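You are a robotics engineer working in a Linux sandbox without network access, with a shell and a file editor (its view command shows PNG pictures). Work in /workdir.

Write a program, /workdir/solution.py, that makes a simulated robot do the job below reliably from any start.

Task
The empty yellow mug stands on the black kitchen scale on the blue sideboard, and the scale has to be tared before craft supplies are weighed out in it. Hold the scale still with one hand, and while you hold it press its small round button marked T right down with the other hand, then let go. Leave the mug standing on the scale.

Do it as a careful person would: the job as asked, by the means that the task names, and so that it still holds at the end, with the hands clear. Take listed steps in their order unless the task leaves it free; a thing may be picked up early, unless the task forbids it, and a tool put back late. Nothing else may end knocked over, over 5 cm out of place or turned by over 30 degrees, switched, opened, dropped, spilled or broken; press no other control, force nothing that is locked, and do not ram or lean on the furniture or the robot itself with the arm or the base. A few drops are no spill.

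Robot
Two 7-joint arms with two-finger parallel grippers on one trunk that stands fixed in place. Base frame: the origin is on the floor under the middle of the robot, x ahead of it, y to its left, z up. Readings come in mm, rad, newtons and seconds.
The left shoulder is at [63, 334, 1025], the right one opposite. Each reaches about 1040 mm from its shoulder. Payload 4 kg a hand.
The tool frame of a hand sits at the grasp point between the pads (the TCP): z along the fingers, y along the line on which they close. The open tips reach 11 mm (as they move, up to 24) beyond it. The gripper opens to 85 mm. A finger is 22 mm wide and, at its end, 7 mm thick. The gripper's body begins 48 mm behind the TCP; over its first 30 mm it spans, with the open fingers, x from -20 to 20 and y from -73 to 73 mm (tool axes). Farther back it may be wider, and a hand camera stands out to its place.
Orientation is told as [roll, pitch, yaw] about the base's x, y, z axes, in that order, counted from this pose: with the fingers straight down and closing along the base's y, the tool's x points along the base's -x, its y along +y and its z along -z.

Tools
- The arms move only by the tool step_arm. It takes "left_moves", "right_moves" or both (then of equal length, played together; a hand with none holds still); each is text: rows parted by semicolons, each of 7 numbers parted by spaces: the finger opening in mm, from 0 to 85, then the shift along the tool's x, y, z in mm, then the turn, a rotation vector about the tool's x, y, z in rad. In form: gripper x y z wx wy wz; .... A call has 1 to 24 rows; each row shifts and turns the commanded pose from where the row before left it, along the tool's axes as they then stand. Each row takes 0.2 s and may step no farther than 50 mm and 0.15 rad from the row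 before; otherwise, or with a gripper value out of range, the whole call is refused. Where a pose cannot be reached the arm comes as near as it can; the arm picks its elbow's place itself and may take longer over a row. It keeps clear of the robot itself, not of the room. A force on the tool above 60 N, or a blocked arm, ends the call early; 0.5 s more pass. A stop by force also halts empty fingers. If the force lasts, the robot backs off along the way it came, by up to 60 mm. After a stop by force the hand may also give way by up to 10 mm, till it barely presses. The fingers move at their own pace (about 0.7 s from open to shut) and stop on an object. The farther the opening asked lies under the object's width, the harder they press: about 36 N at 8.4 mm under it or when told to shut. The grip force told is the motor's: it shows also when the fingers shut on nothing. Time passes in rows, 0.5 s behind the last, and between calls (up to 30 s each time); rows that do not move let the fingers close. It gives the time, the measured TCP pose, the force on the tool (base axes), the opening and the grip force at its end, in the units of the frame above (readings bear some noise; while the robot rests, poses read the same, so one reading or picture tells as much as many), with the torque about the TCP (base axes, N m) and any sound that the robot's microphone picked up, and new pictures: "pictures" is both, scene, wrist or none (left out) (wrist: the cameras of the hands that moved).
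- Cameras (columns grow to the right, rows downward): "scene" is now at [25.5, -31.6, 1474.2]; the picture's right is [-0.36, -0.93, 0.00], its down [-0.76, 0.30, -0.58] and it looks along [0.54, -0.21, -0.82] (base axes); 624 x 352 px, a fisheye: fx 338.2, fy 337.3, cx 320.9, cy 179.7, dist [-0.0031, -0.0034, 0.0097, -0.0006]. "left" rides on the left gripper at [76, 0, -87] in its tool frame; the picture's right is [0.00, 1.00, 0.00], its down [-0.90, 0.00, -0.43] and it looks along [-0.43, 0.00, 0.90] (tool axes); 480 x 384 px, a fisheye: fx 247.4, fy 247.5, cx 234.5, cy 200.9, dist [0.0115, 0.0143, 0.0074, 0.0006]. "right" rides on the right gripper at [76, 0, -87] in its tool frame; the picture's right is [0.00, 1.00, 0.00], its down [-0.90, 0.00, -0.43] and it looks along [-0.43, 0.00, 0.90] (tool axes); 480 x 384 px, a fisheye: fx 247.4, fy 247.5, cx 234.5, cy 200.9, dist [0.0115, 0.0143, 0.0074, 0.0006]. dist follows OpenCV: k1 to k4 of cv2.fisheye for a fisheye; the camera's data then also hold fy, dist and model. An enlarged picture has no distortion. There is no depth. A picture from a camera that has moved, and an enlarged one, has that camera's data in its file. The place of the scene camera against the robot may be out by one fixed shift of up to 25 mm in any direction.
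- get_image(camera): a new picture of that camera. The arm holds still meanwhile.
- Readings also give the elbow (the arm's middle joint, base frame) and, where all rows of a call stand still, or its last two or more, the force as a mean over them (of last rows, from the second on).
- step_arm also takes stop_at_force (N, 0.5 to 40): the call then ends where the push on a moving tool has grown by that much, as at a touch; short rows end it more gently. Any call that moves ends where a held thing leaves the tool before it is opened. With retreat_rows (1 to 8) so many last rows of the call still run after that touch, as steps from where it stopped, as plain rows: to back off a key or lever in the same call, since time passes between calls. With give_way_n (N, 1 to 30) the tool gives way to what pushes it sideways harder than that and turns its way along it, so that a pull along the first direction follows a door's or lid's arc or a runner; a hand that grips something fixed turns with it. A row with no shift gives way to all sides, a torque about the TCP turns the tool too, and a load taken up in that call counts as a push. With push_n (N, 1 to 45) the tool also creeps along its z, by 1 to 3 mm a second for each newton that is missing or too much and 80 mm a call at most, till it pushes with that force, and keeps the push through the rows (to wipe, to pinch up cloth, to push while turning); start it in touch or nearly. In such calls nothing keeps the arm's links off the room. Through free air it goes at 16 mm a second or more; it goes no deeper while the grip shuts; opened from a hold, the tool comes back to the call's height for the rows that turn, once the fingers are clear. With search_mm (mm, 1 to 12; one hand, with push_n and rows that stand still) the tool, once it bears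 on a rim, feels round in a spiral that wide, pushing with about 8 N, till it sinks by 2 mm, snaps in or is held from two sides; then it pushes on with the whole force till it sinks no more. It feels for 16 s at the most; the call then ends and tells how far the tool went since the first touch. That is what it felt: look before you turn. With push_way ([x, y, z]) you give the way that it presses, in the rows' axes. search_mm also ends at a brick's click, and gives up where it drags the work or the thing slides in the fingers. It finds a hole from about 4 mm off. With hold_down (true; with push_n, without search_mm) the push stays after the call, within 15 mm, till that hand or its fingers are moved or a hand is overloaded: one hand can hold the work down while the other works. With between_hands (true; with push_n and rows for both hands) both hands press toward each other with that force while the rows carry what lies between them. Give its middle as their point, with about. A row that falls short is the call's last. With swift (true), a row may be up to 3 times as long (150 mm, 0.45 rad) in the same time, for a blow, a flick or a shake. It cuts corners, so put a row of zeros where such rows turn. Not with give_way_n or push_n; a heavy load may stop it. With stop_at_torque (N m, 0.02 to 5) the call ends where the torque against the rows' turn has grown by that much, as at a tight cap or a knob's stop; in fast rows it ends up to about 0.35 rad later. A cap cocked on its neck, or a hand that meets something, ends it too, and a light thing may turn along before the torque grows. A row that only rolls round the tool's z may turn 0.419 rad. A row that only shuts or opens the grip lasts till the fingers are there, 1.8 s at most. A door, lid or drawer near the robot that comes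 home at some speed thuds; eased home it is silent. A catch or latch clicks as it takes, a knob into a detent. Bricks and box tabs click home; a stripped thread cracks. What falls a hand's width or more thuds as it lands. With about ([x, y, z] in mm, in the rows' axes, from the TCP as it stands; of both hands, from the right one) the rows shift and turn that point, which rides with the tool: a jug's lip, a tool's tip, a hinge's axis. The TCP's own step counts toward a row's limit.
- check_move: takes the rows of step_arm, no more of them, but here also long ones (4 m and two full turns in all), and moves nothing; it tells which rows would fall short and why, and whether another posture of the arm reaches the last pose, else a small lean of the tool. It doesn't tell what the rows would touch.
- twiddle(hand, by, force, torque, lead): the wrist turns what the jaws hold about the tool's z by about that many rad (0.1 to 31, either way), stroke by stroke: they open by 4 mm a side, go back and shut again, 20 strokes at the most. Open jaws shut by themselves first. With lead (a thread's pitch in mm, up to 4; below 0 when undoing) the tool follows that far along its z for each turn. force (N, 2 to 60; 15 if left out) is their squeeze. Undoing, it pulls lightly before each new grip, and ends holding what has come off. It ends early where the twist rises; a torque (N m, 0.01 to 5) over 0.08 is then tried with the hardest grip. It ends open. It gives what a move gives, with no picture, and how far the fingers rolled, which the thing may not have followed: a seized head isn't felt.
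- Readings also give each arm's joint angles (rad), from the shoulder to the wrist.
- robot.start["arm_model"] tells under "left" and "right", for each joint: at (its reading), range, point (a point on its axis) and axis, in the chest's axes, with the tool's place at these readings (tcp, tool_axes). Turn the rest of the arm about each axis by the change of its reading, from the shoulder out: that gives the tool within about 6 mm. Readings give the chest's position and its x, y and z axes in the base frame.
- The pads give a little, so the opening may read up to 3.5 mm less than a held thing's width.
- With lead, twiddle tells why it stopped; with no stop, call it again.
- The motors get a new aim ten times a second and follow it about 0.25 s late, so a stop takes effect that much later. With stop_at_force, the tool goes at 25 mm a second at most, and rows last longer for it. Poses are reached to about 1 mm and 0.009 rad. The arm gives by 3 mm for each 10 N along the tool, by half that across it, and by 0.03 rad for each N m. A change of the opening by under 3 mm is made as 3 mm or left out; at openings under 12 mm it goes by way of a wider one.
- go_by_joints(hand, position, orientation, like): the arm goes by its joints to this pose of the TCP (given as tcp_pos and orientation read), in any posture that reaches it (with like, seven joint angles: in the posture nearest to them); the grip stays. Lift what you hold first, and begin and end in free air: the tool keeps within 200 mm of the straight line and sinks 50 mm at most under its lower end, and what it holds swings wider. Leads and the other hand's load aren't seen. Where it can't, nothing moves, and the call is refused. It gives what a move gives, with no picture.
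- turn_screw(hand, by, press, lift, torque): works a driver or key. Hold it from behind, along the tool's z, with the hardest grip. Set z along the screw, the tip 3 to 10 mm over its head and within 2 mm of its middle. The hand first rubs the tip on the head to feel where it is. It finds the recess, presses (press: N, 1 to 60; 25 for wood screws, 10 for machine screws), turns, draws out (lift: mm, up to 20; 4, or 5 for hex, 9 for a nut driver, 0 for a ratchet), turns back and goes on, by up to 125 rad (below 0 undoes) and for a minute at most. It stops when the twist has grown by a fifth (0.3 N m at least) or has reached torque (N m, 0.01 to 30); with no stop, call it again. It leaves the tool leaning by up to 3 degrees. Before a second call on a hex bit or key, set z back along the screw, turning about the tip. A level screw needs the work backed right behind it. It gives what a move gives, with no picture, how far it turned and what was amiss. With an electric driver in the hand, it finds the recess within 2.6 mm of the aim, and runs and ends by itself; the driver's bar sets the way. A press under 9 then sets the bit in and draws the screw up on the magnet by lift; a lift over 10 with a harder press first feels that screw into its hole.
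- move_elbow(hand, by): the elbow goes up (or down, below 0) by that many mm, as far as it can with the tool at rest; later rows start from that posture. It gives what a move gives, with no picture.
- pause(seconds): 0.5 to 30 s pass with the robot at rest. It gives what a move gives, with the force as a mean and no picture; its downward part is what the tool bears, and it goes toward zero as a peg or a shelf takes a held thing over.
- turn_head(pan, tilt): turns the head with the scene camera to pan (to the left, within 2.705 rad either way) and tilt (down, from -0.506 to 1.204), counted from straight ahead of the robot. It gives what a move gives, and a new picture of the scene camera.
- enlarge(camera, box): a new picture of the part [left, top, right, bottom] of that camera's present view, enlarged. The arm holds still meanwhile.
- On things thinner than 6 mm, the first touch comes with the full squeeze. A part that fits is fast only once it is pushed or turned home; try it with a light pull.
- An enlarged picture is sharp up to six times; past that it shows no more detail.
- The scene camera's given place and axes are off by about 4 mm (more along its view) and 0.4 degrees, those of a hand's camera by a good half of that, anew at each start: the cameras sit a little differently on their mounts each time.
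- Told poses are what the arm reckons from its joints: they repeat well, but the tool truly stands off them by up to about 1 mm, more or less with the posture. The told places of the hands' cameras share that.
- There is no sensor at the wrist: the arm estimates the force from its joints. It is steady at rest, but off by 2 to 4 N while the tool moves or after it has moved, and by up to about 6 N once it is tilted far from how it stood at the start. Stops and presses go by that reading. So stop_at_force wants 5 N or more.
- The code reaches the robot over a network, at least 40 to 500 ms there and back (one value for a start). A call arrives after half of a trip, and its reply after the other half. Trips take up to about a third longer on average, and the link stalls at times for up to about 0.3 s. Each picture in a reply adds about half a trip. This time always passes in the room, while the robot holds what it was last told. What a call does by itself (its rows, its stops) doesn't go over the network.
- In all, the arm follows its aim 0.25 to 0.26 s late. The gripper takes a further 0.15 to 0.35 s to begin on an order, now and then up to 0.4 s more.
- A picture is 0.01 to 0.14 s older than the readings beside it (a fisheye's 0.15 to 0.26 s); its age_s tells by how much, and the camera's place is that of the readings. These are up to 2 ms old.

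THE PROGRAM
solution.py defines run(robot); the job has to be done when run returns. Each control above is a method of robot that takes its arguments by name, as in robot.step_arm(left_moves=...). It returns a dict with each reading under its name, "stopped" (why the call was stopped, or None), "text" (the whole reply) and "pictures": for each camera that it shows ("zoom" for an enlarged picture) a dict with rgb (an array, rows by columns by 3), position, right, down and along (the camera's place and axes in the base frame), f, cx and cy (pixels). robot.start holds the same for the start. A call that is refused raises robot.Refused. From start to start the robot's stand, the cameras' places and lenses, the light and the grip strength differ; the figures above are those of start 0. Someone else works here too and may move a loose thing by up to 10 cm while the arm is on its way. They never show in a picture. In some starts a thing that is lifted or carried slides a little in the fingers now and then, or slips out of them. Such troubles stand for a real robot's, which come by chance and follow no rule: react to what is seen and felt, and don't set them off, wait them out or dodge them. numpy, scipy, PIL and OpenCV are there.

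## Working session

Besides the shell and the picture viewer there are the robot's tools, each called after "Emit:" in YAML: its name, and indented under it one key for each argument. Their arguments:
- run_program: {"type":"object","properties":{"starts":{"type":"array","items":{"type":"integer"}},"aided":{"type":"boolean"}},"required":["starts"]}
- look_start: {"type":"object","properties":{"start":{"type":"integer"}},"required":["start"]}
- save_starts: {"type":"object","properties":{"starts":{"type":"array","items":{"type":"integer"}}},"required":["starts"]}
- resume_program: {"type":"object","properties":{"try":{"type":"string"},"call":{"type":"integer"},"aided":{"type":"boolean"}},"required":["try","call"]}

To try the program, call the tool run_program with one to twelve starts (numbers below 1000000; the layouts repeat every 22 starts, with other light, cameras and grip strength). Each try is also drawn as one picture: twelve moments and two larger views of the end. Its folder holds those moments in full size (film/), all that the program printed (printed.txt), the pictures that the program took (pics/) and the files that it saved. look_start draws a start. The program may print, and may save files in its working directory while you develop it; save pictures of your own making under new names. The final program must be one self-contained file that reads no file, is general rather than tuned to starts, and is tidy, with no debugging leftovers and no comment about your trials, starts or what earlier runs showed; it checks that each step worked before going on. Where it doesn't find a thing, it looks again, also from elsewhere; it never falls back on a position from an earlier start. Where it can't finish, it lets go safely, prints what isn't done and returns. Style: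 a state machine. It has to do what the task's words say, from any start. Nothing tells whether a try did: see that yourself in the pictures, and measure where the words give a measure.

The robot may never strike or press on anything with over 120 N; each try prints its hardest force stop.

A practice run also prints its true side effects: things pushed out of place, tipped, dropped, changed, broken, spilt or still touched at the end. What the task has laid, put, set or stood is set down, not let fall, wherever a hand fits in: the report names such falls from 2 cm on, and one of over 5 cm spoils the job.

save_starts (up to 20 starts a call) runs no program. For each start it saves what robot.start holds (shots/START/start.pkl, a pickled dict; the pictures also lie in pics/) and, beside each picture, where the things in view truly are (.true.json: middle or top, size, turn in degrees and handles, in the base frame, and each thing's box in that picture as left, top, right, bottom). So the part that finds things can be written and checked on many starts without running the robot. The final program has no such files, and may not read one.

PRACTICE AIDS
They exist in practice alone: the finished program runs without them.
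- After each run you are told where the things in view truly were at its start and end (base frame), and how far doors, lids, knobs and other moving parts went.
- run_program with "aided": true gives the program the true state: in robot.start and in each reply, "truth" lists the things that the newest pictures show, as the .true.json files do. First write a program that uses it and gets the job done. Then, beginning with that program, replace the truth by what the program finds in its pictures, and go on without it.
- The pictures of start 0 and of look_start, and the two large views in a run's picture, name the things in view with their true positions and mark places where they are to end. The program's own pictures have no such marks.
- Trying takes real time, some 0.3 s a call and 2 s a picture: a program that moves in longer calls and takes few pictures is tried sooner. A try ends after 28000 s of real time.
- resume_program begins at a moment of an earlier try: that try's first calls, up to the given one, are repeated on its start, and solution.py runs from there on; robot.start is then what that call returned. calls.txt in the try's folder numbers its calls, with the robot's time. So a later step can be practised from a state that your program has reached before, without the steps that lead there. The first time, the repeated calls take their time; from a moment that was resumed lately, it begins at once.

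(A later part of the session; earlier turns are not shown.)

View /workdir/m_scene0.png

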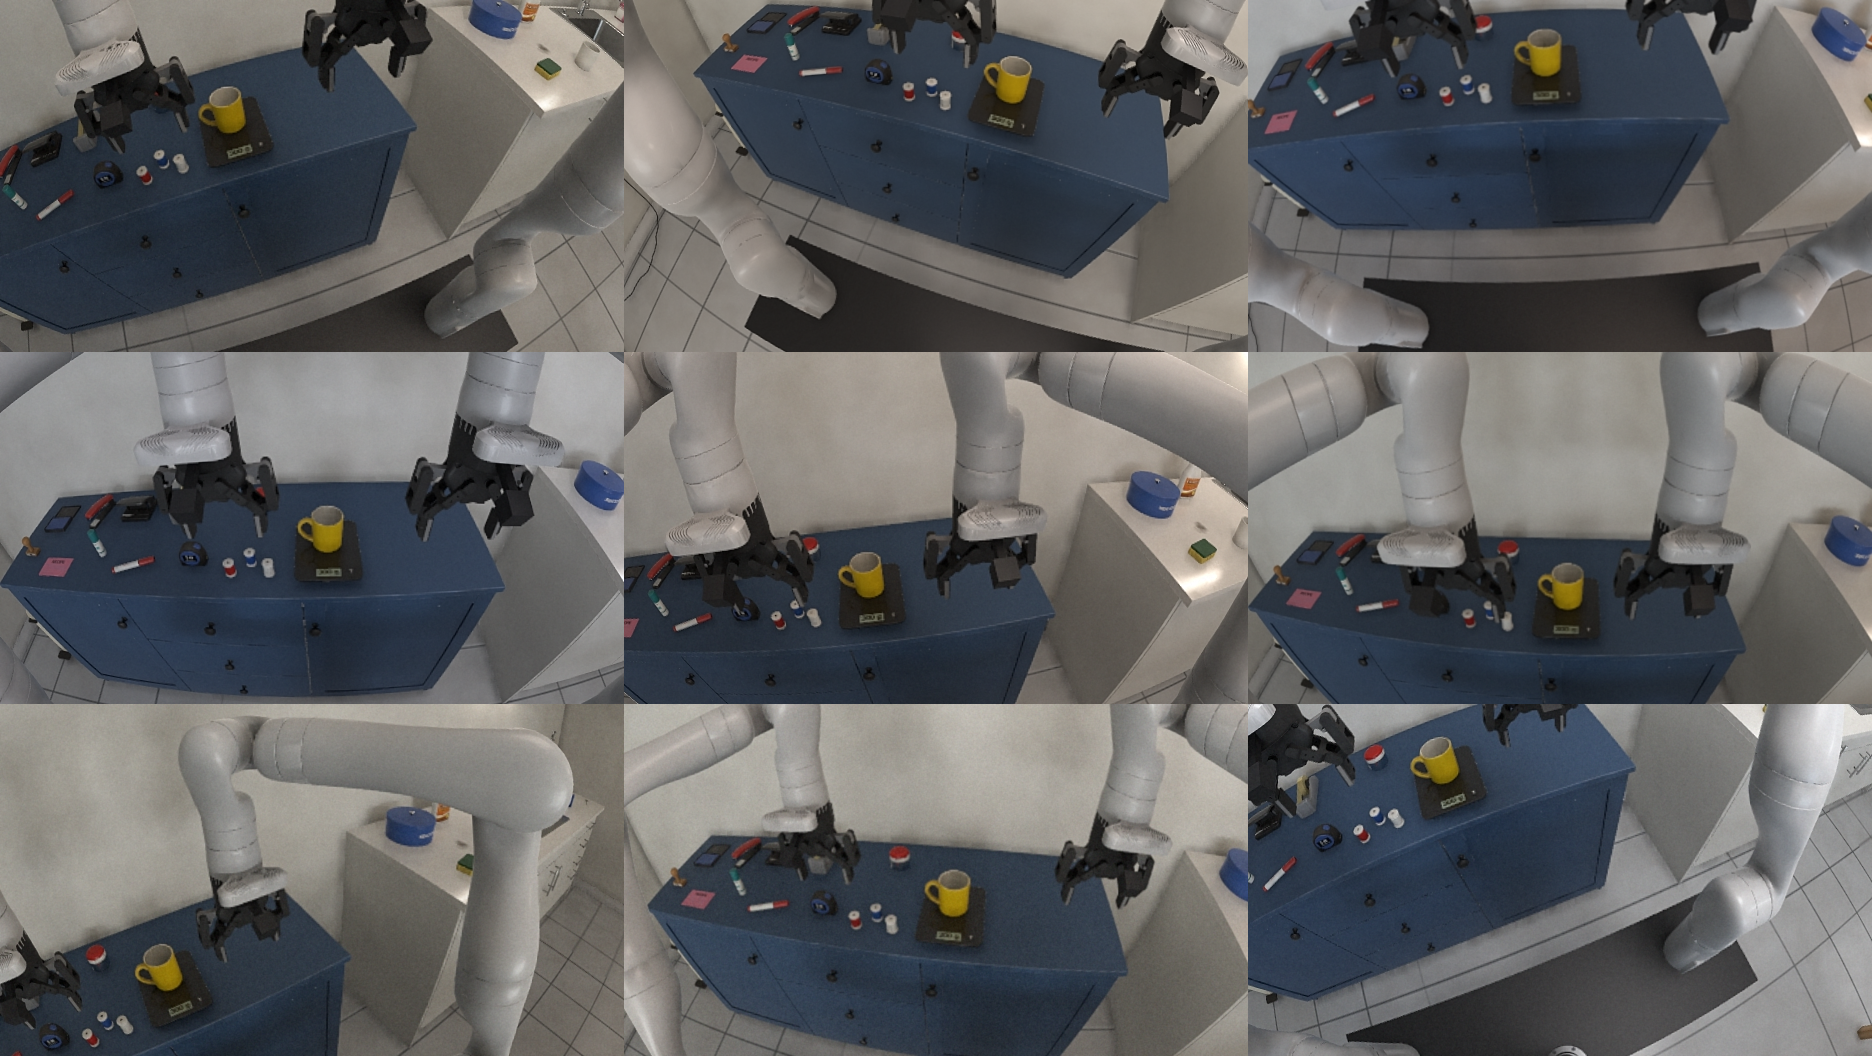

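View /workdir/m_scene9.png

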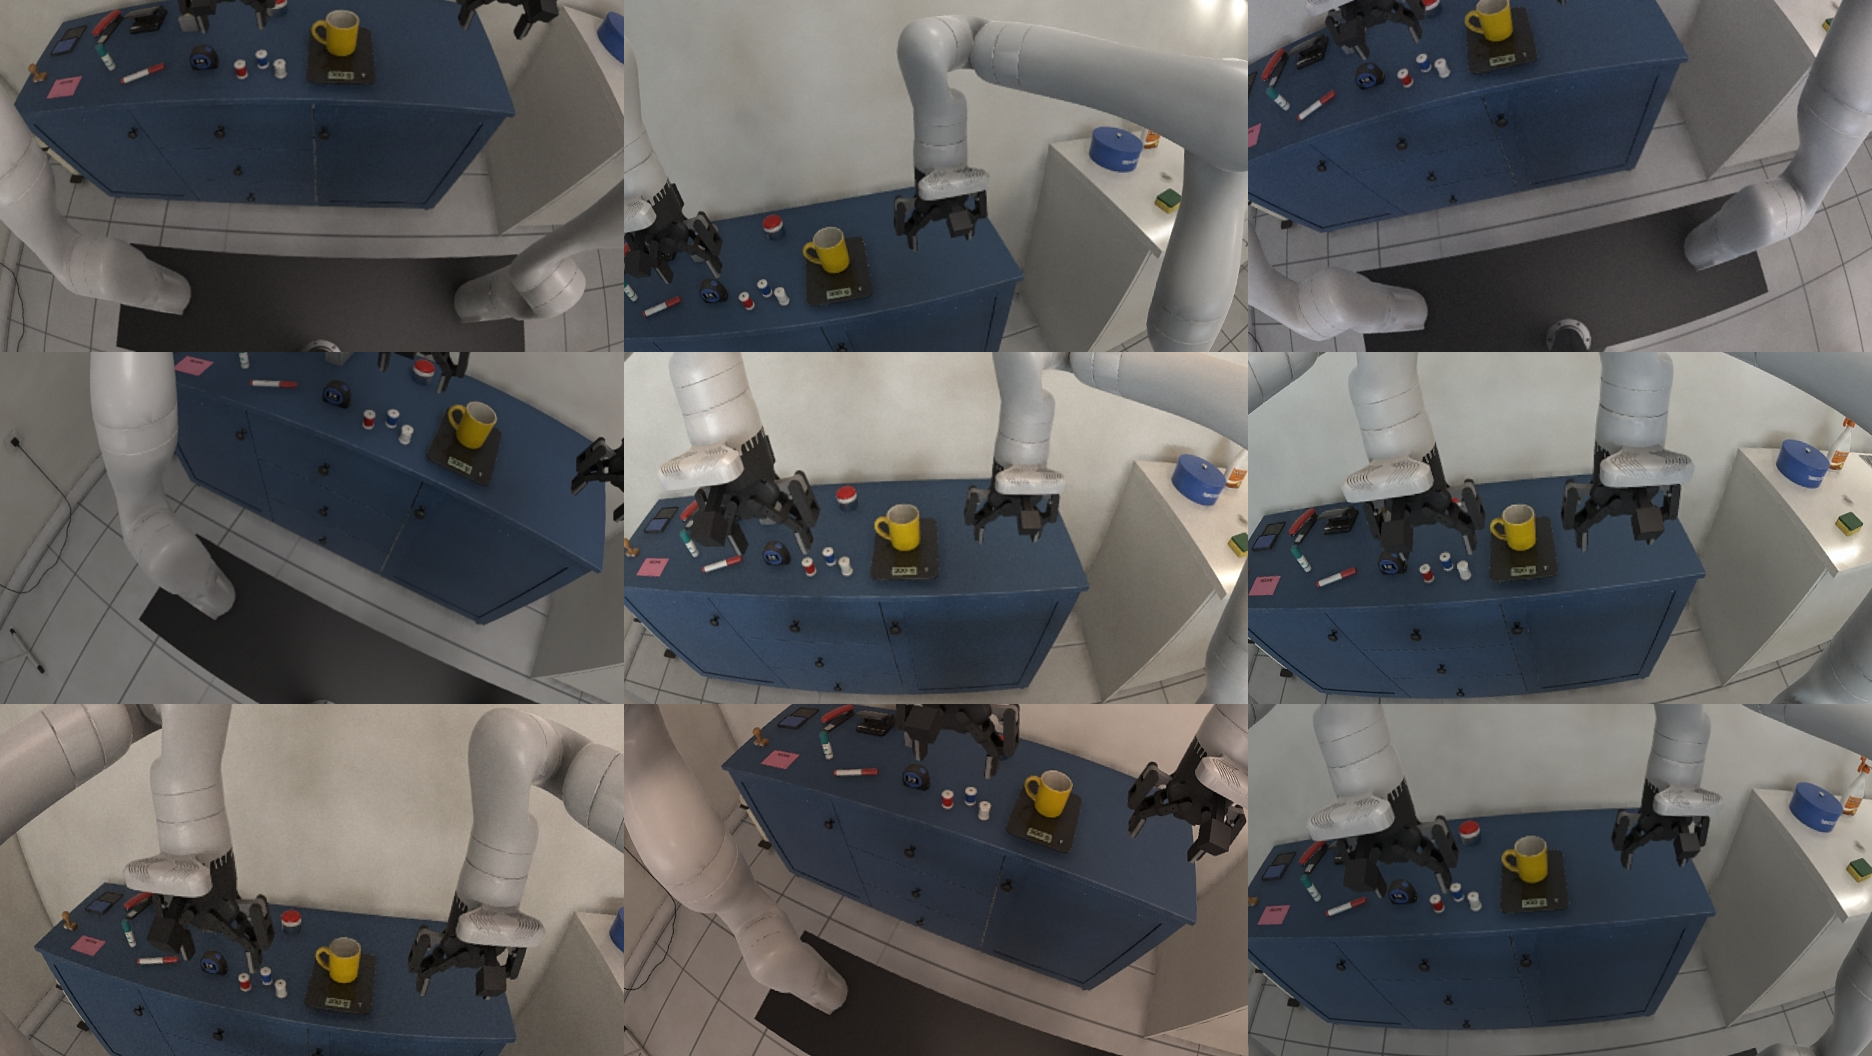

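```bash
cd /workdir; cat > solution.py <<'E'
import numpy as np
from scipy.spatial.transform import Rotation as Rot
R0=np.diag([-1.,1,-1])
def ori(o): return Rot.from_euler('xyz',o).as_matrix()@R0
def rows(st,hand,p,R,gap,step=40):
    p0=np.array(st[hand+'_tcp_pos']);Ra=ori(st[hand+'_orientation'])
    rv=Rot.from_matrix(Ra.T@R).as_rotvec()
    n=int(max(1,np.ceil(np.linalg.norm(p-p0)/step),np.ceil(np.linalg.norm(rv)/0.14)))
    out=[]
    for i in range(n):
        Ri=Ra@Rot.from_rotvec(rv*i/n).as_matrix()
        d=Ri.T@(p-p0)/n
        out.append(' '.join('%.4f'%v for v in [gap,*d,*(rv/n)]))
    return ';'.join(out)
def run(robot):
    st=robot.start
    print(st['truth'])
    r=robot.enlarge(camera='scene',box=[180,70,300,180])
    print(r['text']); print({k:v for k,v in r['pictures']['zoom'].items() if k!='rgb'}, r['pictures']['zoom']['rgb'].shape)
    r=robot.step_arm(left_moves=rows(st,'left',np.array([450,250,1160.]),R0,85),pictures='both')
    print(r['text'])
    r=robot.step_arm(right_moves=rows(r,'right',np.array([600,-85,1050.]),R0,0),pictures='both')
    print(r['text'])
    r=robot.step_arm(right_moves=rows(r,'right',np.array([580,-85,940.]),R0,0),pictures='both')
    print(r['text'])
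    r=robot.enlarge(camera='right',box=[170,120,310,260])
    print(r['text']); print({k:v for k,v in r['pictures']['zoom'].items() if k!='rgb'}, r['pictures']['zoom']['rgb'].shape)
    r=robot.step_arm(right_moves=rows(r,'right',np.array([582,-85,870.]),R0,0),pictures='both')
    print(r['text'])
    r=robot.enlarge(camera='right',box=[170,150,310,290])
    r=robot.step_arm(right_moves=rows(r,'right',np.array([500,-150,1070.]),R0,0),pictures='both')
E
```

```text
(no output)
```

Emit:
run_program:
  starts: [0]
  aided: true

```text
start 0: the program crashed; ended at 10 s after 5 calls; force stops 0; side effects: none; picture: runs/003_start0/film.png
truly, at the start (base frame, mm): kitchen scale middle [668.0, -30.0, 829.0], turned -90.0 degrees; kitchen scale tare button middle [582.0, -85.0, 839.0], slid to -0.0 (shut 0.0, open 2.0); thread spool middle [598.0, 120.0, 841.0], turned 90.0 degrees; thread spool middle [598.0, 220.0, 841.0], turned 90.0 degrees; thread spool middle [633.0, 170.0, 841.0], turned 90.0 degrees; mug middle [686.0, -12.0, 885.0], turned 90.0 degrees
truly, at the end (base frame, mm): kitchen scale middle [668.0, -30.0, 829.0], turned -90.0 degrees; kitchen scale tare button middle [582.0, -85.0, 839.0], slid to -0.0 (shut 0.0, open 2.0); mug middle [686.0, -12.0, 885.0], turned 90.0 degrees; thread spool middle [598.0, 120.0, 841.0], turned 90.0 degrees; thread spool middle [633.0, 170.0, 841.0], turned 90.0 degrees; thread spool middle [598.0, 220.0, 841.0], turned 90.0 degrees; tape measure middle [638.0, 330.0, 853.0], turned -90.0 degrees; dial middle [868.0, 160.0, 868.0], turned to 0.0 degrees (shut 0.0, open 355.0); kitchen timer middle [868.0, 160.0, 837.0], turned -90.0 degrees
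truly, parts that move: kitchen scale tare button slides from 0 (shut) to 2 (open) mm: -0 at the start, -0 to -0 on the way, -0 at the end; dial turns from 0 (shut) to 355 (open) degrees: 0 at the start, 0 to 0 on the way, 0 at the end
59.9]
left_orientation: [0.0, 0.0, 0.0]
left_ft_force: [-1.0, 1.1, -0.3]
left_torque: [-0.13, -0.18, -0.13]
left_finger_gap: 85.3
left_grip_force: 0.0
left_joint angles: [0.211, 0.204, 0.014, 1.264, -0.002, 1.674, 2.944]
left_elbow: [145.0, 317.2, 1436.9]
right_tcp_pos: [600.8, -85.7, 1050.1]
right_orientation: [0.003, 0.004, -0.002]
right_ft_force: [-1.1, 1.5, -0.4]
right_torque: [-0.15, -0.28, -0.15]
right_finger_gap: 0.0
right_grip_force: 27.5
right_joint angles: [0.649, 0.763, 0.639, 0.791, -0.431, 1.688, 2.93]
right_elbow: [298.0, -158.1, 1326.1]
right joints allow a turn about the tool's z of: [6.283, -0.175]
chest position: [-0.2, -0.2, 1024.8]
chest axes: [[1.0, 0.0, 0.0001], [0.0, 1.0, 0.0], [-0.0001, 0.0, 1.0]]
head pan, tilt: [-0.37, 0.956]
time: 8.2
left_tcp_pos: [449.8, 249.7, 1159.8]
left_orientation: [0.0, 0.0, 0.0]
left_ft_force: [-1.7, 1.2, -0.5]
left_torque: [-0.15, -0.25, -0.14]
left_finger_gap: 85.3
left_grip_force: 0.1
left_joint angles: [0.211, 0.204, 0.016, 1.262, -0.003, 1.676, 2.944]
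left_elbow: [145.0, 317.2, 1436.9]
right_tcp_pos: [579.5, -85.3, 940.8]
right_orientation: [0.002, -0.003, -0.002]
right_ft_force: [-0.3, 1.2, 0.6]
right_torque: [-0.2, -0.03, -0.22]
right_finger_gap: 0.0
right_grip_force: 27.2
right_joint angles: [0.686, 0.733, 0.497, 1.183, -0.339, 1.299, 2.93]
right_elbow: [284.0, -155.0, 1335.0]
right joints allow a turn about the tool's z of: [6.283, -0.873]
chest position: [-0.2, -0.2, 1024.8]
chest axes: [[1.0, 0.0, 0.0001], [0.0, 1.0, 0.0], [-0.0001, 0.0, 1.0]]
head pan, tilt: [-0.37, 0.956]
3.22 times; it has an f, cx and cy of its own
{'position': array([ 503.3,  -84.5, 1026.3]), 'right': array([2.6e-03, 1.0e+00, 4.0e-04]), 'down': array([ 0.9012, -0.0025,  0.4334]), 'along': array([ 4.334e-01, -7.000e-04, -9.012e-01]), 'f': 796.7, 'cx': 219.8, 'cy': 279.0, 'age_s': 0.236} (480, 480, 3)
Traceback (most recent call last):
  File "solution.py", line 28, in run
    r=robot.step_arm(right_moves=rows(r,'right',np.array([582,-85,870.]),R0,0),pictures='both')
                                 ~~~~^^^^^^^^^^^^^^^^^^^^^^^^^^^^^^^^^^^^^^^^^
  File "solution.py", line 6, in rows
    p0=np.array(st[hand+'_tcp_pos']);Ra=ori(st[hand+'_orientation'])
                ~~^^^^^^^^^^^^^^^^^
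KeyError: 'right_tcp_pos'
```

```bash
cd /workdir; ls -R runs/003_start0 | head -60; cat runs/003_start0/calls.txt; head -c 2500 runs/003_start0/printed.txt
```

```text
runs/003_start0:
calls.txt
film
film.png
pics
printed.txt
solution.py

runs/003_start0/film:
00_0s.png
01_0s.png
02_3s.png
03_3s.png
04_3s.png
05_6s.png
06_6s.png
07_8s.png
08_8s.png
09_8s.png
10_10s.png
11_10s.png

runs/003_start0/pics:
000_left.json
000_left.png
000_right.json
000_right.png
000_scene.json
000_scene.png
001_zoom.json
001_zoom.png
002_left.json
002_left.png
002_scene.json
002_scene.png
003_right.json
003_right.png
003_scene.json
003_scene.png
004_right.json
004_right.png
004_scene.json
004_scene.png
005_zoom.json
005_zoom.png
1 0.3 s enlarge
2 2.7 s step_arm
3 6.1 s step_arm
4 8.2 s step_arm
5 9.2 s enlarge
[{'name': 'kitchen scale', 'centre': [668.0, -30.0, 829.0], 'size': [170.0, 220.0, 18.0], 'yaw': -90.0, 'tilt': 0, 'foot_top_z': [820.0, 838.0]}, {'name': 'kitchen scale tare button', 'centre': [582.0, -85.0, 839.0], 'handles': [[582.0, -85.0, 841.0]], 'moves': 'slides', 'axis': [0.0, 0.0, -1.0], 'now': -0.0, 'shut_open': [0.0, 2.0]}, {'name': 'thread spool', 'centre': [598.0, 120.0, 841.0], 'size': [28.0, 28.0, 43.0], 'yaw': 90.0, 'tilt': 0, 'foot_top_z': [820.0, 863.0]}, {'name': 'thread spool', 'centre': [598.0, 220.0, 841.0], 'size': [28.0, 28.0, 43.0], 'yaw': 90.0, 'tilt': 0, 'foot_top_z': [820.0, 863.0]}, {'name': 'thread spool', 'centre': [633.0, 170.0, 841.0], 'size': [28.0, 28.0, 43.0], 'yaw': 90.0, 'tilt': 0, 'foot_top_z': [820.0, 863.0]}, {'name': 'mug', 'centre': [686.0, -12.0, 885.0], 'size': [116.0, 78.0, 95.0], 'yaw': 90.0, 'tilt': 0, 'foot_top_z': [838.0, 933.0], 'handles': [[686.0, 42.0, 893.0]]}]
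4.62 times; it has an f, cx and cy of its own
{'position': array([  25.5,  -31.6, 1474.2]), 'right': array([-0.3616, -0.9323,  0.    ]), 'down': array([-0.7616,  0.2954, -0.5769]), 'along': array([ 0.5378, -0.2086, -0.8168]), 'f': 1564.0, 'cx': 720.3, 'cy': 592.4, 'age_s': 0.188} (624, 624, 3)
time: 2.7
left_tcp_pos: [450.1, 250.4, 1159.9]
left_orientation: [-0.002, 0.001, 0.002]
left_ft_force: [-1.5, 0.9, -1.1]
left_torque: [-0.1, -0.29, -0.14]
left_finger_gap: 85.3
left_grip_force: 0.1
left_joint angles: [0.209, 0.206, 0.016, 1.262, -0.005, 1.676, 2.946]
left_elbow: [144.9, 318.1, 1437.0]
right_tcp_pos: [320.8, -197.4, 1204.5]
right_orientation: [0.002, 0.0, -0.003]
right_ft_force: [-0.2, 1.4, 0.5]
right_torque: [-0.19, -0.01, 0.04]
right_finger_gap: 85.3
right_grip_force: 0.1
right_joint angles: [1.121, -0.063, 0.604, 1.401, 0.035, 1.791, 2.628]
right_elbow: [55.8, -353.1, 1444.9]
left joints allow a turn about the tool's z of: [0.175, -6.283]
chest position: [-0.1, -0.2, 1024.8]
chest axes: [[1.0, 0.0, 0.0], [0.0, 1.0, 0.0], [0.0, 0.0, 1.0]]
head pan, tilt: [-0.37, 0.956]
time: 6.1
left_tcp_pos: [449.7, 249.7, 1159.9]
left_orientation: [0.0, 0.0, 0.0]
left_ft_force: [-1.0, 1.1, -0.3]
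left_torque: [-0.13, -0.18, -0.13]
left_finger_gap: 85.3
left_grip_force: 0.0
left_joint angles: [0.211, 0.204, 0.014, 1.264, -0.002, 1.674, 2.944]
left_elbow: [145.0, 317.2, 1436.9]
right_tcp_pos: [600.8, -85.7, 1050.1]
right_orientation: [0.003, 0.004, -0.002]
right_ft_force: [-1.1, 1.5, -0.4]
right_torque: [-0.15, -0.28, -0.15]
right_finger_gap: 0.0
right_grip
```

View /workdir/runs/003_start0/pics/001_zoom.png

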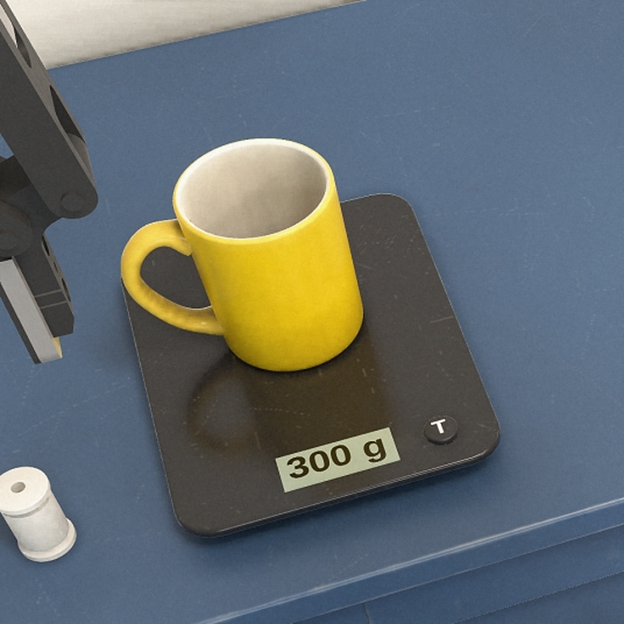

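View /workdir/runs/003_start0/pics/003_right.png

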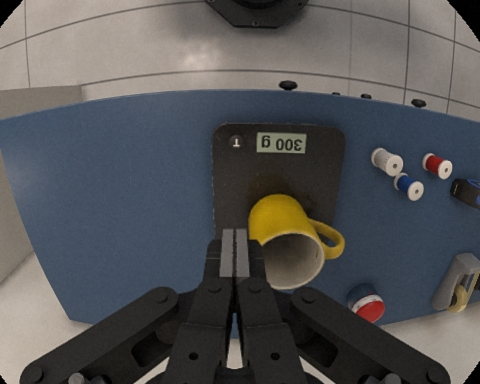

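View /workdir/runs/003_start0/pics/004_right.png

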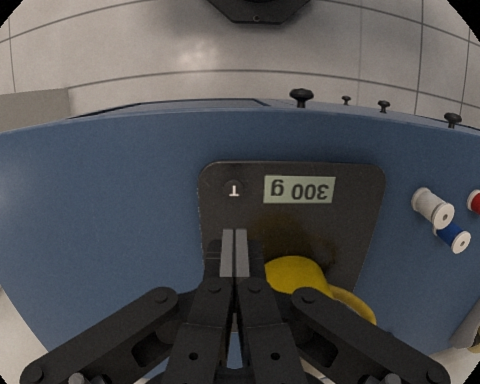

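View /workdir/runs/003_start0/pics/005_zoom.png

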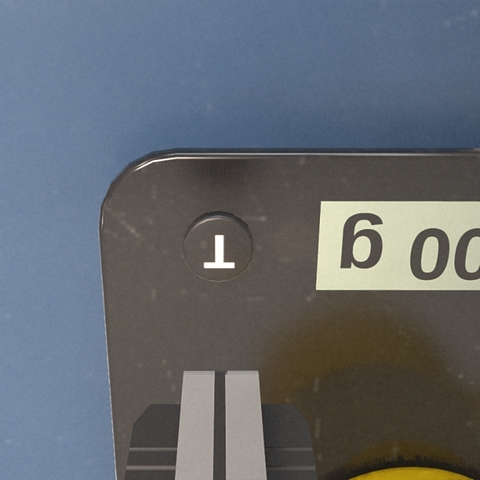

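View /workdir/runs/003_start0/film.png

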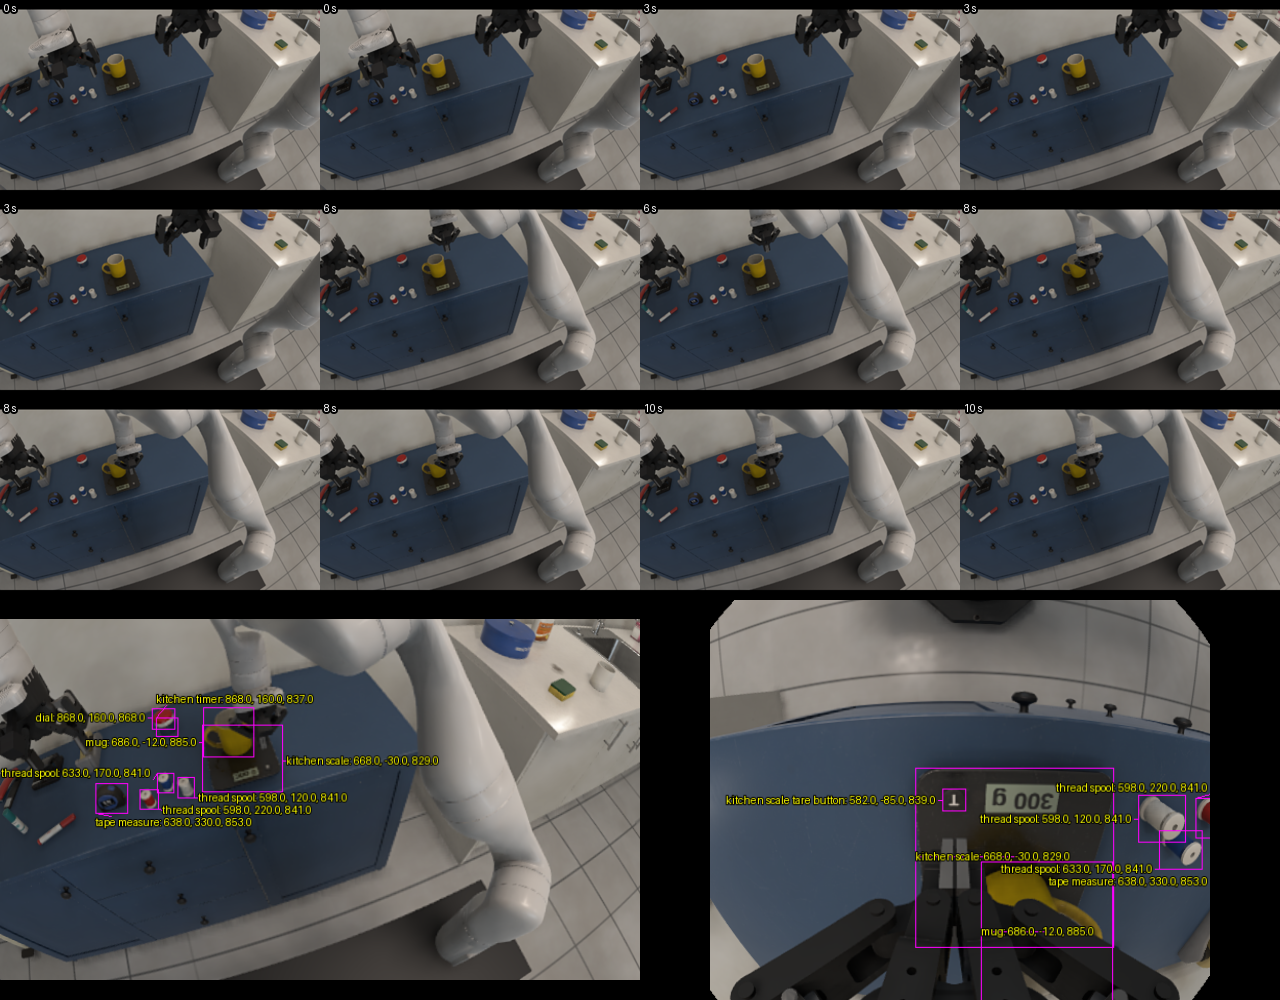

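```bash
cd /workdir; cat > solution.py <<'E'
import numpy as np
from scipy.spatial.transform import Rotation as Rot
R0=np.diag([-1.,1,-1])
def ori(o): return Rot.from_euler('xyz',o).as_matrix()@R0
def rows(st,hand,p,R,gap,step=40):
    p0=np.array(st[hand+'_tcp_pos']);Ra=ori(st[hand+'_orientation'])
    rv=Rot.from_matrix(Ra.T@R).as_rotvec()
    n=int(max(1,np.ceil(np.linalg.norm(p-p0)/step),np.ceil(np.linalg.norm(rv)/0.14)))
    out=[]
    for i in range(n):
        Ri=Ra@Rot.from_rotvec(rv*i/n).as_matrix()
        d=Ri.T@(p-p0)/n
        out.append(' '.join('%.4f'%v for v in [gap,*d,*(rv/n)]))
    return ';'.join(out)
def show(tag,r):
    print('##',tag,r['stopped'])
    for l in r['text'].split('\n'):
        if not l.startswith(('chest','head')): print('   ',l)
    if 'truth' in r: print('    ',[(t['name'],t['centre'],t.get('now')) for t in r['truth'] if 'scale' in t['name']])
def run(robot):
    st=robot.start
    sc=[t for t in st['truth'] if t['name']=='kitchen scale'][0]['centre']
    y0=sc[1]
    RL=ori([-0.5,0,0]); RR=ori([0.15,0,0])
    hold=np.array([582,y0+60,838.]); but=np.array([582,y0-55,841.])
    r=robot.turn_head(pan=0,tilt=0.85)
    m=rows(st,'left',hold-RL[:,2]*24+[0,0,60],RL,0)
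    print(robot.check_move(left_moves=m)['text'])
    r=robot.step_arm(left_moves=m,pictures='both'); show('left over',r)
    r=robot.step_arm(right_moves=rows(r,'right',but-RR[:,2]*24+[0,0,70],RR,0),pictures='both'); show('right over',r)
    r=robot.step_arm(left_moves=rows(r,'left',hold-RL[:,2]*24+[0,0,15],RL,0)); show('left near',r)
    r=robot.step_arm(left_moves=rows(r,'left',hold-RL[:,2]*24+[0,0,-8],RL,0,3),stop_at_force=5); show('left touch',r)
    r=robot.step_arm(left_moves=';'.join(['0 0 0 0 0 0 0']*6),push_n=8,hold_down=True,push_way=list(RL.T@[0,0,-1]),pictures='both'); show('left hold',r)
    robot.enlarge(camera='right',box=[170,120,370,280])
    r=robot.step_arm(right_moves=rows(r,'right',but-RR[:,2]*24+[0,0,12],RR,0),pictures='both'); show('right near',r)
    for i in range(18):
        d=RR.T@[0,0,-1.]
        r=robot.step_arm(right_moves='0 %f %f %f 0 0 0;0 0 0 0 0 0 0;0 0 0 0 0 0 0'%tuple(d),pictures='wrist' if i>8 else 'none')
        print(i,r['right_tcp_pos'],r['right_ft_force'],r['left_ft_force'],r['left_tcp_pos'],[t.get('now') for t in r['truth'] if 'button' in t['name']],[l for l in r['text'].split('\n') if 'sound' in l or 'click' in l], r['stopped'])
        if r['right_ft_force'][2]>14: break
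    show('pressed',r)
    robot.enlarge(camera='right',box=[170,120,420,320])
    r=robot.step_arm(right_moves=rows(r,'right',but-RR[:,2]*24+[0,0,70],RR,0),pictures='both'); show('right up',r)
    robot.enlarge(camera='right',box=[170,120,370,280])
    r=robot.step_arm(left_moves=rows(r,'left',hold-RL[:,2]*24+[0,0,60],RL,0),pictures='both'); show('left up',r)
    robot.enlarge(camera='right',box=[170,120,370,280])
    robot.pause(seconds=3)
    robot.enlarge(camera='right',box=[170,120,370,280])
E
```

```text
(no output)
```

Emit:
run_program:
  starts: [0]
  aided: true

```text
start 0: the program ran to its end; ended at 63 s after 34 calls; force stops 0; side effects: none; picture: runs/004_start0/film.png
truly, at the start (base frame, mm): kitchen scale middle [668.0, -30.0, 829.0], turned -90.0 degrees; kitchen scale tare button middle [582.0, -85.0, 839.0], slid to -0.0 (shut 0.0, open 2.0); thread spool middle [598.0, 120.0, 841.0], turned 90.0 degrees; thread spool middle [598.0, 220.0, 841.0], turned 90.0 degrees; thread spool middle [633.0, 170.0, 841.0], turned 90.0 degrees; mug middle [686.0, -12.0, 885.0], turned 90.0 degrees
truly, at the end (base frame, mm): kitchen scale middle [668.0, -30.0, 829.0], turned -90.0 degrees; kitchen scale tare button middle [582.0, -85.0, 839.0], slid to -0.0 (shut 0.0, open 2.0); thread spool middle [598.0, 120.0, 841.0], turned 90.0 degrees; mug middle [686.0, -12.0, 885.0], turned 90.0 degrees; thread spool middle [633.0, 170.0, 841.0], turned 90.0 degrees; thread spool middle [598.0, 220.0, 841.0], turned 90.0 degrees; tape measure middle [638.0, 330.0, 853.0], turned -90.0 degrees; kitchen timer middle [868.0, 160.0, 837.0], turned -90.0 degrees; top craft sideboard drawer middle [686.0, 300.0, 643.0], slid to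 0.0 (shut 0.0, open 368.0)
truly, parts that move: kitchen scale tare button slides from 0 (shut) to 2 (open) mm: -0 at the start, -0 to 2 on the way, -0 at the end; top craft sideboard drawer slides from 0 (shut) to 368 (open) mm: 0 at the start, 0 to 0 on the way, 0 at the end; dial turns from 0 (shut) to 355 (open) degrees: 0 at the start, 0 to 0 on the way, 0 at the end
 [-0.04, -0.11, -0.02]
    left_finger_gap: 0.0
    left_grip_force: 26.1
    left_joint angles: [-0.091, 0.88, -0.642, 1.447, 0.007, 0.757, 2.824]
    left_elbow: [379.9, 366.0, 1295.9]
    right_tcp_pos: [581.8, -88.1, 862.7]
    right_orientation: [0.152, 0.0, 0.0]
    right_ft_force: [-1.5, -0.5, 7.3]
    right_mean force: [-1.52, -0.47, 7.13]
    right_torque: [-0.08, -0.13, 0.09]
    right_finger_gap: 0.0
    right_grip_force: 26.3
    right_joint angles: [0.356, 0.756, 0.002, 1.36, -0.173, 0.981, 2.88]
    right_elbow: [332.1, -235.1, 1331.1]
    right joints allow a turn about the tool's z of: [6.283, -0.873]
     [('kitchen scale', [668.0, -30.0, 829.0], None), ('kitchen scale tare button', [582.0, -85.0, 837.0], 2.0)]
## right up None
    time: 53.6
    left_tcp_pos: [582.4, 41.8, 860.7]
    left_orientation: [-0.502, 0.0, 0.0]
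    left_ft_force: [-1.0, 3.4, 7.2]
    left_still pressing with: 8
    left_torque: [-0.06, -0.12, -0.04]
    left_finger_gap: 0.0
    left_grip_force: 26.2
    left_joint angles: [-0.091, 0.88, -0.644, 1.447, 0.009, 0.757, 2.82]
    left_elbow: [379.9, 366.0, 1295.9]
    right_tcp_pos: [582.2, -88.7, 931.1]
    right_orientation: [0.148, -0.002, 0.0]
    right_ft_force: [0.1, 1.2, -0.1]
    right_torque: [-0.12, -0.09, -0.15]
    right_finger_gap: 0.0
    right_grip_force: 26.6
    right_joint angles: [0.353, 0.679, -0.007, 1.267, -0.147, 1.145, 2.841]
    right_elbow: [310.1, -244.0, 1352.1]
    right joints allow a turn about the tool's z of: [6.283, -0.873]
     [('kitchen scale', [668.0, -30.0, 829.0], None), ('kitchen scale tare button', [582.0, -85.0, 839.0], -0.0)]
## left up None
    time: 56.2
    left_tcp_pos: [581.9, 41.4, 916.8]
    left_orientation: [-0.499, -0.002, 0.0]
    left_ft_force: [0.9, 1.8, 0.0]
    left_torque: [-0.19, 0.11, -0.15]
    left_finger_gap: 0.0
    left_grip_force: 26.3
    left_joint angles: [-0.098, 0.801, -0.67, 1.393, -0.002, 0.878, 2.782]
    left_elbow: [356.9, 366.0, 1320.9]
    right_tcp_pos: [582.5, -88.4, 930.9]
    right_orientation: [0.148, -0.002, 0.0]
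    right_ft_force: [0.1, 1.3, 0.0]
    right_torque: [-0.16, -0.14, -0.14]
    right_finger_gap: 0.0
    right_grip_force: 26.6
    right_joint angles: [0.353, 0.681, -0.007, 1.265, -0.147, 1.147, 2.841]
    right_elbow: [310.1, -244.0, 1352.1]
    left joints allow a turn about the tool's z of: [1.047, -6.283]
     [('kitchen scale', [668.0, -30.0, 829.0], None), ('kitchen scale tare button', [582.0, -85.0, 839.0], -0.0)]
```

```bash
cd /workdir; grep -v -E "joint|elbow|torque|grip_force|finger_gap" runs/004_start0/printed.txt | cut -c1-250; ls runs/004_start0/pics | grep png | tr '\n' ' '; python3 -c "
import glob
from PIL import Image
fs=sorted(glob.glob('runs/004_start0/pics/*zoom.png'))
M=Image.new('RGB',(480*3,480*2))
for i,f in enumerate(fs): M.paste(Image.open(f),((i%3)*480,(i//3)*480))
M.save('m.png')
"
```

```text
every row is in reach
## left over None
    time: 5.3
    left_tcp_pos: [582.3, 41.4, 918.5]
    left_orientation: [-0.503, 0.002, 0.0]
    left_ft_force: [-1.2, 2.3, 0.1]
    right_tcp_pos: [320.8, -197.4, 1204.4]
    right_orientation: [0.002, 0.0, -0.003]
    right_ft_force: [-0.2, 1.5, -1.1]
     [('kitchen scale', [668.0, -30.0, 829.0], None), ('kitchen scale tare button', [582.0, -85.0, 839.0], -0.0)]
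## right over None
    time: 8.9
    left_tcp_pos: [582.0, 41.3, 919.0]
    left_orientation: [-0.503, 0.0, 0.002]
    left_ft_force: [-1.6, 2.4, 0.6]
    right_tcp_pos: [582.1, -88.7, 935.2]
    right_orientation: [0.148, 0.003, -0.002]
    right_ft_force: [0.1, 0.6, 0.2]
     [('kitchen scale', [668.0, -30.0, 829.0], None), ('kitchen scale tare button', [582.0, -85.0, 839.0], -0.0)]
## left near None
    time: 11.1
    left_tcp_pos: [582.2, 41.7, 874.5]
    left_orientation: [-0.495, 0.002, 0.0]
    left_ft_force: [-1.4, 0.5, 2.6]
    right_tcp_pos: [581.8, -89.0, 935.1]
    right_orientation: [0.152, 0.002, 0.0]
    right_ft_force: [0.5, 0.6, -0.5]
     [('kitchen scale', [668.0, -30.0, 829.0], None), ('kitchen scale tare button', [582.0, -85.0, 839.0], -0.0)]
## left touch stopped in row 7 (left hand): the force on the tool changed by as much as was asked; the commanded pose now lies on the row's line, as far along as the tool got
    time: 13.4
    left_tcp_pos: [582.3, 41.6, 860.8]
    left_orientation: [-0.501, 0.0, 0.0]
    left_ft_force: [-0.4, 2.9, 4.2]
    right_tcp_pos: [581.8, -89.0, 935.0]
    right_orientation: [0.152, 0.002, 0.0]
    right_ft_force: [0.6, 0.6, -0.6]
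    stopped in row 7 (left hand): the force on the tool changed by as much as was asked; the commanded pose now lies on the row's line, as far along as the tool got
     [('kitchen scale', [668.0, -30.0, 829.0], None), ('kitchen scale tare button', [582.0, -85.0, 839.0], -0.0)]
## left hold None
    time: 15.8
    left_tcp_pos: [582.4, 41.8, 860.7]
    left_orientation: [-0.502, 0.0, 0.0]
    left_ft_force: [-1.2, 3.6, 7.3]
    left_mean force: [-1.26, 3.79, 7.31]
    left_still pressing with: 8
    right_tcp_pos: [581.7, -89.0, 935.0]
    right_orientation: [0.152, 0.002, 0.0]
    right_ft_force: [0.6, 0.6, -0.5]
    right_mean force: [0.59, 0.52, -0.53]
     [('kitchen scale', [668.0, -30.0, 829.0], None), ('kitchen scale tare button', [582.0, -85.0, 839.0], -0.0)]
## right near None
    time: 18.4
    left_tcp_pos: [582.4, 41.8, 860.7]
    left_orientation: [-0.502, 0.0, 0.0]
    left_ft_force: [-1.2, 4.0, 7.7]
    left_still pressing with: 8
    right_tcp_pos: [582.1, -89.0, 877.4]
    right_orientation: [0.152, 0.002, 0.0]
    right_ft_force: [-0.1, 0.5, 0.0]
     [('kitchen scale', [668.0, -30.0, 829.0], None), ('kitchen scale tare button', [582.0, -85.0, 839.0], -0.0)]
0 [582.0, -88.8, 875.4] [0.5, 0.9, 0.7] [-1.3, 3.5, 7.4] [582.4, 41.8, 860.7] [-0.0] [] None
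1 [582.1, -88.8, 874.9] [-0.2, 1.5, 0.7] [-1.2, 3.8, 7.4] [582.4, 41.8, 860.7] [-0.0] [] None
2 [581.9, -88.6, 873.8] [0.3, 1.5, 1.3] [-1.3, 3.6, 7.3] [582.4, 41.8, 860.7] [-0.0] [] None
3 [582.1, -88.8, 872.5] [-0.5, 1.5, 0.2] [-1.2, 3.6, 7.4] [582.4, 41.8, 860.7] [-0.0] [] None
4 [582.1, -88.6, 871.8] [0.2, 1.3, -0.3] [-1.3, 3.7, 7.5] [582.4, 41.8, 860.7] [-0.0] [] None
5 [582.2, -88.6, 870.7] [-0.8, 1.2, -0.1] [-1.2, 3.6, 7.4] [582.4, 41.8, 860.7] [-0.0] [] None
6 [582.1, -88.6, 869.5] [-0.4, 0.8, 0.1] [-1.3, 3.8, 7.3] [582.4, 41.8, 860.7] [-0.0] [] None
7 [582.1, -88.3, 868.8] [-0.8, 0.7, -0.3] [-1.2, 3.7, 7.4] [582.4, 41.8, 860.7] [-0.0] [] None
8 [582.2, -88.4, 867.7] [-0.6, 0.8, -1.2] [-1.1, 3.5, 7.4] [582.4, 41.8, 860.7] [-0.0] [] None
9 [582.0, -88.5, 866.8] [-0.1, 1.7, -0.6] [-1.1, 3.7, 7.5] [582.4, 41.8, 860.7] [-0.0] [] None
10 [582.0, -88.3, 865.9] [-0.8, 1.7, -1.0] [-1.2, 3.8, 7.2] [582.4, 41.8, 860.7] [-0.0] [] None
11 [582.1, -88.3, 865.1] [-0.4, 0.3, 0.9] [-1.1, 3.7, 7.3] [582.4, 41.8, 860.7] [0.1] [] None
12 [582.4, -88.3, 864.1] [-0.1, 0.5, 1.5] [-1.0, 3.4, 7.5] [582.4, 41.8, 860.7] [0.8] [] None
13 [582.4, -88.3, 863.6] [0.1, 0.5, 1.9] [-1.2, 3.8, 7.2] [582.4, 41.8, 860.7] [1.3] ['heard: click'] None
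14 [581.9, -88.1, 862.9] [0.0, 0.4, 2.9] [-1.1, 3.4, 7.3] [582.4, 41.8, 860.7] [2.0] [] None
15 [581.8, -88.1, 862.8] [-0.4, 0.1, 3.9] [-1.2, 3.4, 7.3] [582.4, 41.8, 860.7] [2.0] [] None
16 [581.8, -88.1, 862.7] [-0.9, -0.2, 5.4] [-1.8, 4.2, 8.9] [582.4, 41.8, 860.7] [2.0] [] None
17 [581.8, -88.1, 862.7] [-1.5, -0.5, 7.3] [-1.6, 4.0, 8.7] [582.4, 41.8, 860.7] [2.0] [] None
## pressed None
    time: 51.0
    left_tcp_pos: [582.4, 41.8, 860.7]
    left_orientation: [-0.502, -0.002, 0.0]
    left_ft_force: [-1.6, 4.0, 8.7]
    left_mean force: [-1.29, 3.86, 8.23]
    left_still pressing with: 8
    right_tcp_pos: [581.8, -88.1, 862.7]
    right_orientation: [0.152, 0.0, 0.0]
    right_ft_force: [-1.5, -0.5, 7.3]
    right_mean force: [-1.52, -0.47, 7.13]
     [('kitchen scale', [668.0, -30.0, 829.0], None), ('kitchen scale tare button', [582.0, -85.0, 837.0], 2.0)]
## right up None
    time: 53.6
    left_tcp_pos: [582.4, 41.8, 860.7]
    left_orientation: [-0.502, 0.0, 0.0]
    left_ft_force: [-1.0, 3.4, 7.2]
    left_still pressing with: 8
    right_tcp_pos: [582.2, -88.7, 931.1]
    right_orientation: [0.148, -0.002, 0.0]
    right_ft_force: [0.1, 1.2, -0.1]
     [('kitchen scale', [668.0, -30.0, 829.0], None), ('kitchen scale tare button', [582.0, -85.0, 839.0], -0.0)]
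## left up None
    time: 56.2
    left_tcp_pos: [581.9, 41.4, 916.8]
    left_orientation: [-0.499, -0.002, 0.0]
    left_ft_force: [0.9, 1.8, 0.0]
    right_tcp_pos: [582.5, -88.4, 930.9]
    right_orientation: [0.148, -0.002, 0.0]
    right_ft_force: [0.1, 1.3, 0.0]
     [('kitchen scale', [668.0, -30.0, 829.0], None), ('kitchen scale tare button', [582.0, -85.0, 839.0], -0.0)]
000_left.png 000_right.png 000_scene.png 001_scene.png 003_left.png 003_scene.png 004_right.png 004_scene.png 007_left.png 007_scene.png 008_zoom.png 009_right.png 009_scene.png 021_right.png 022_right.png 024_right.png 025_right.png 026_right.png 028_right.png 029_right.png 030_right.png 032_right.png 033_zoom.png 034_right.png 034_scene.png 035_zoom.png 036_left.png 036_scene.png 037_zoom.png 040_zoom.png 
```

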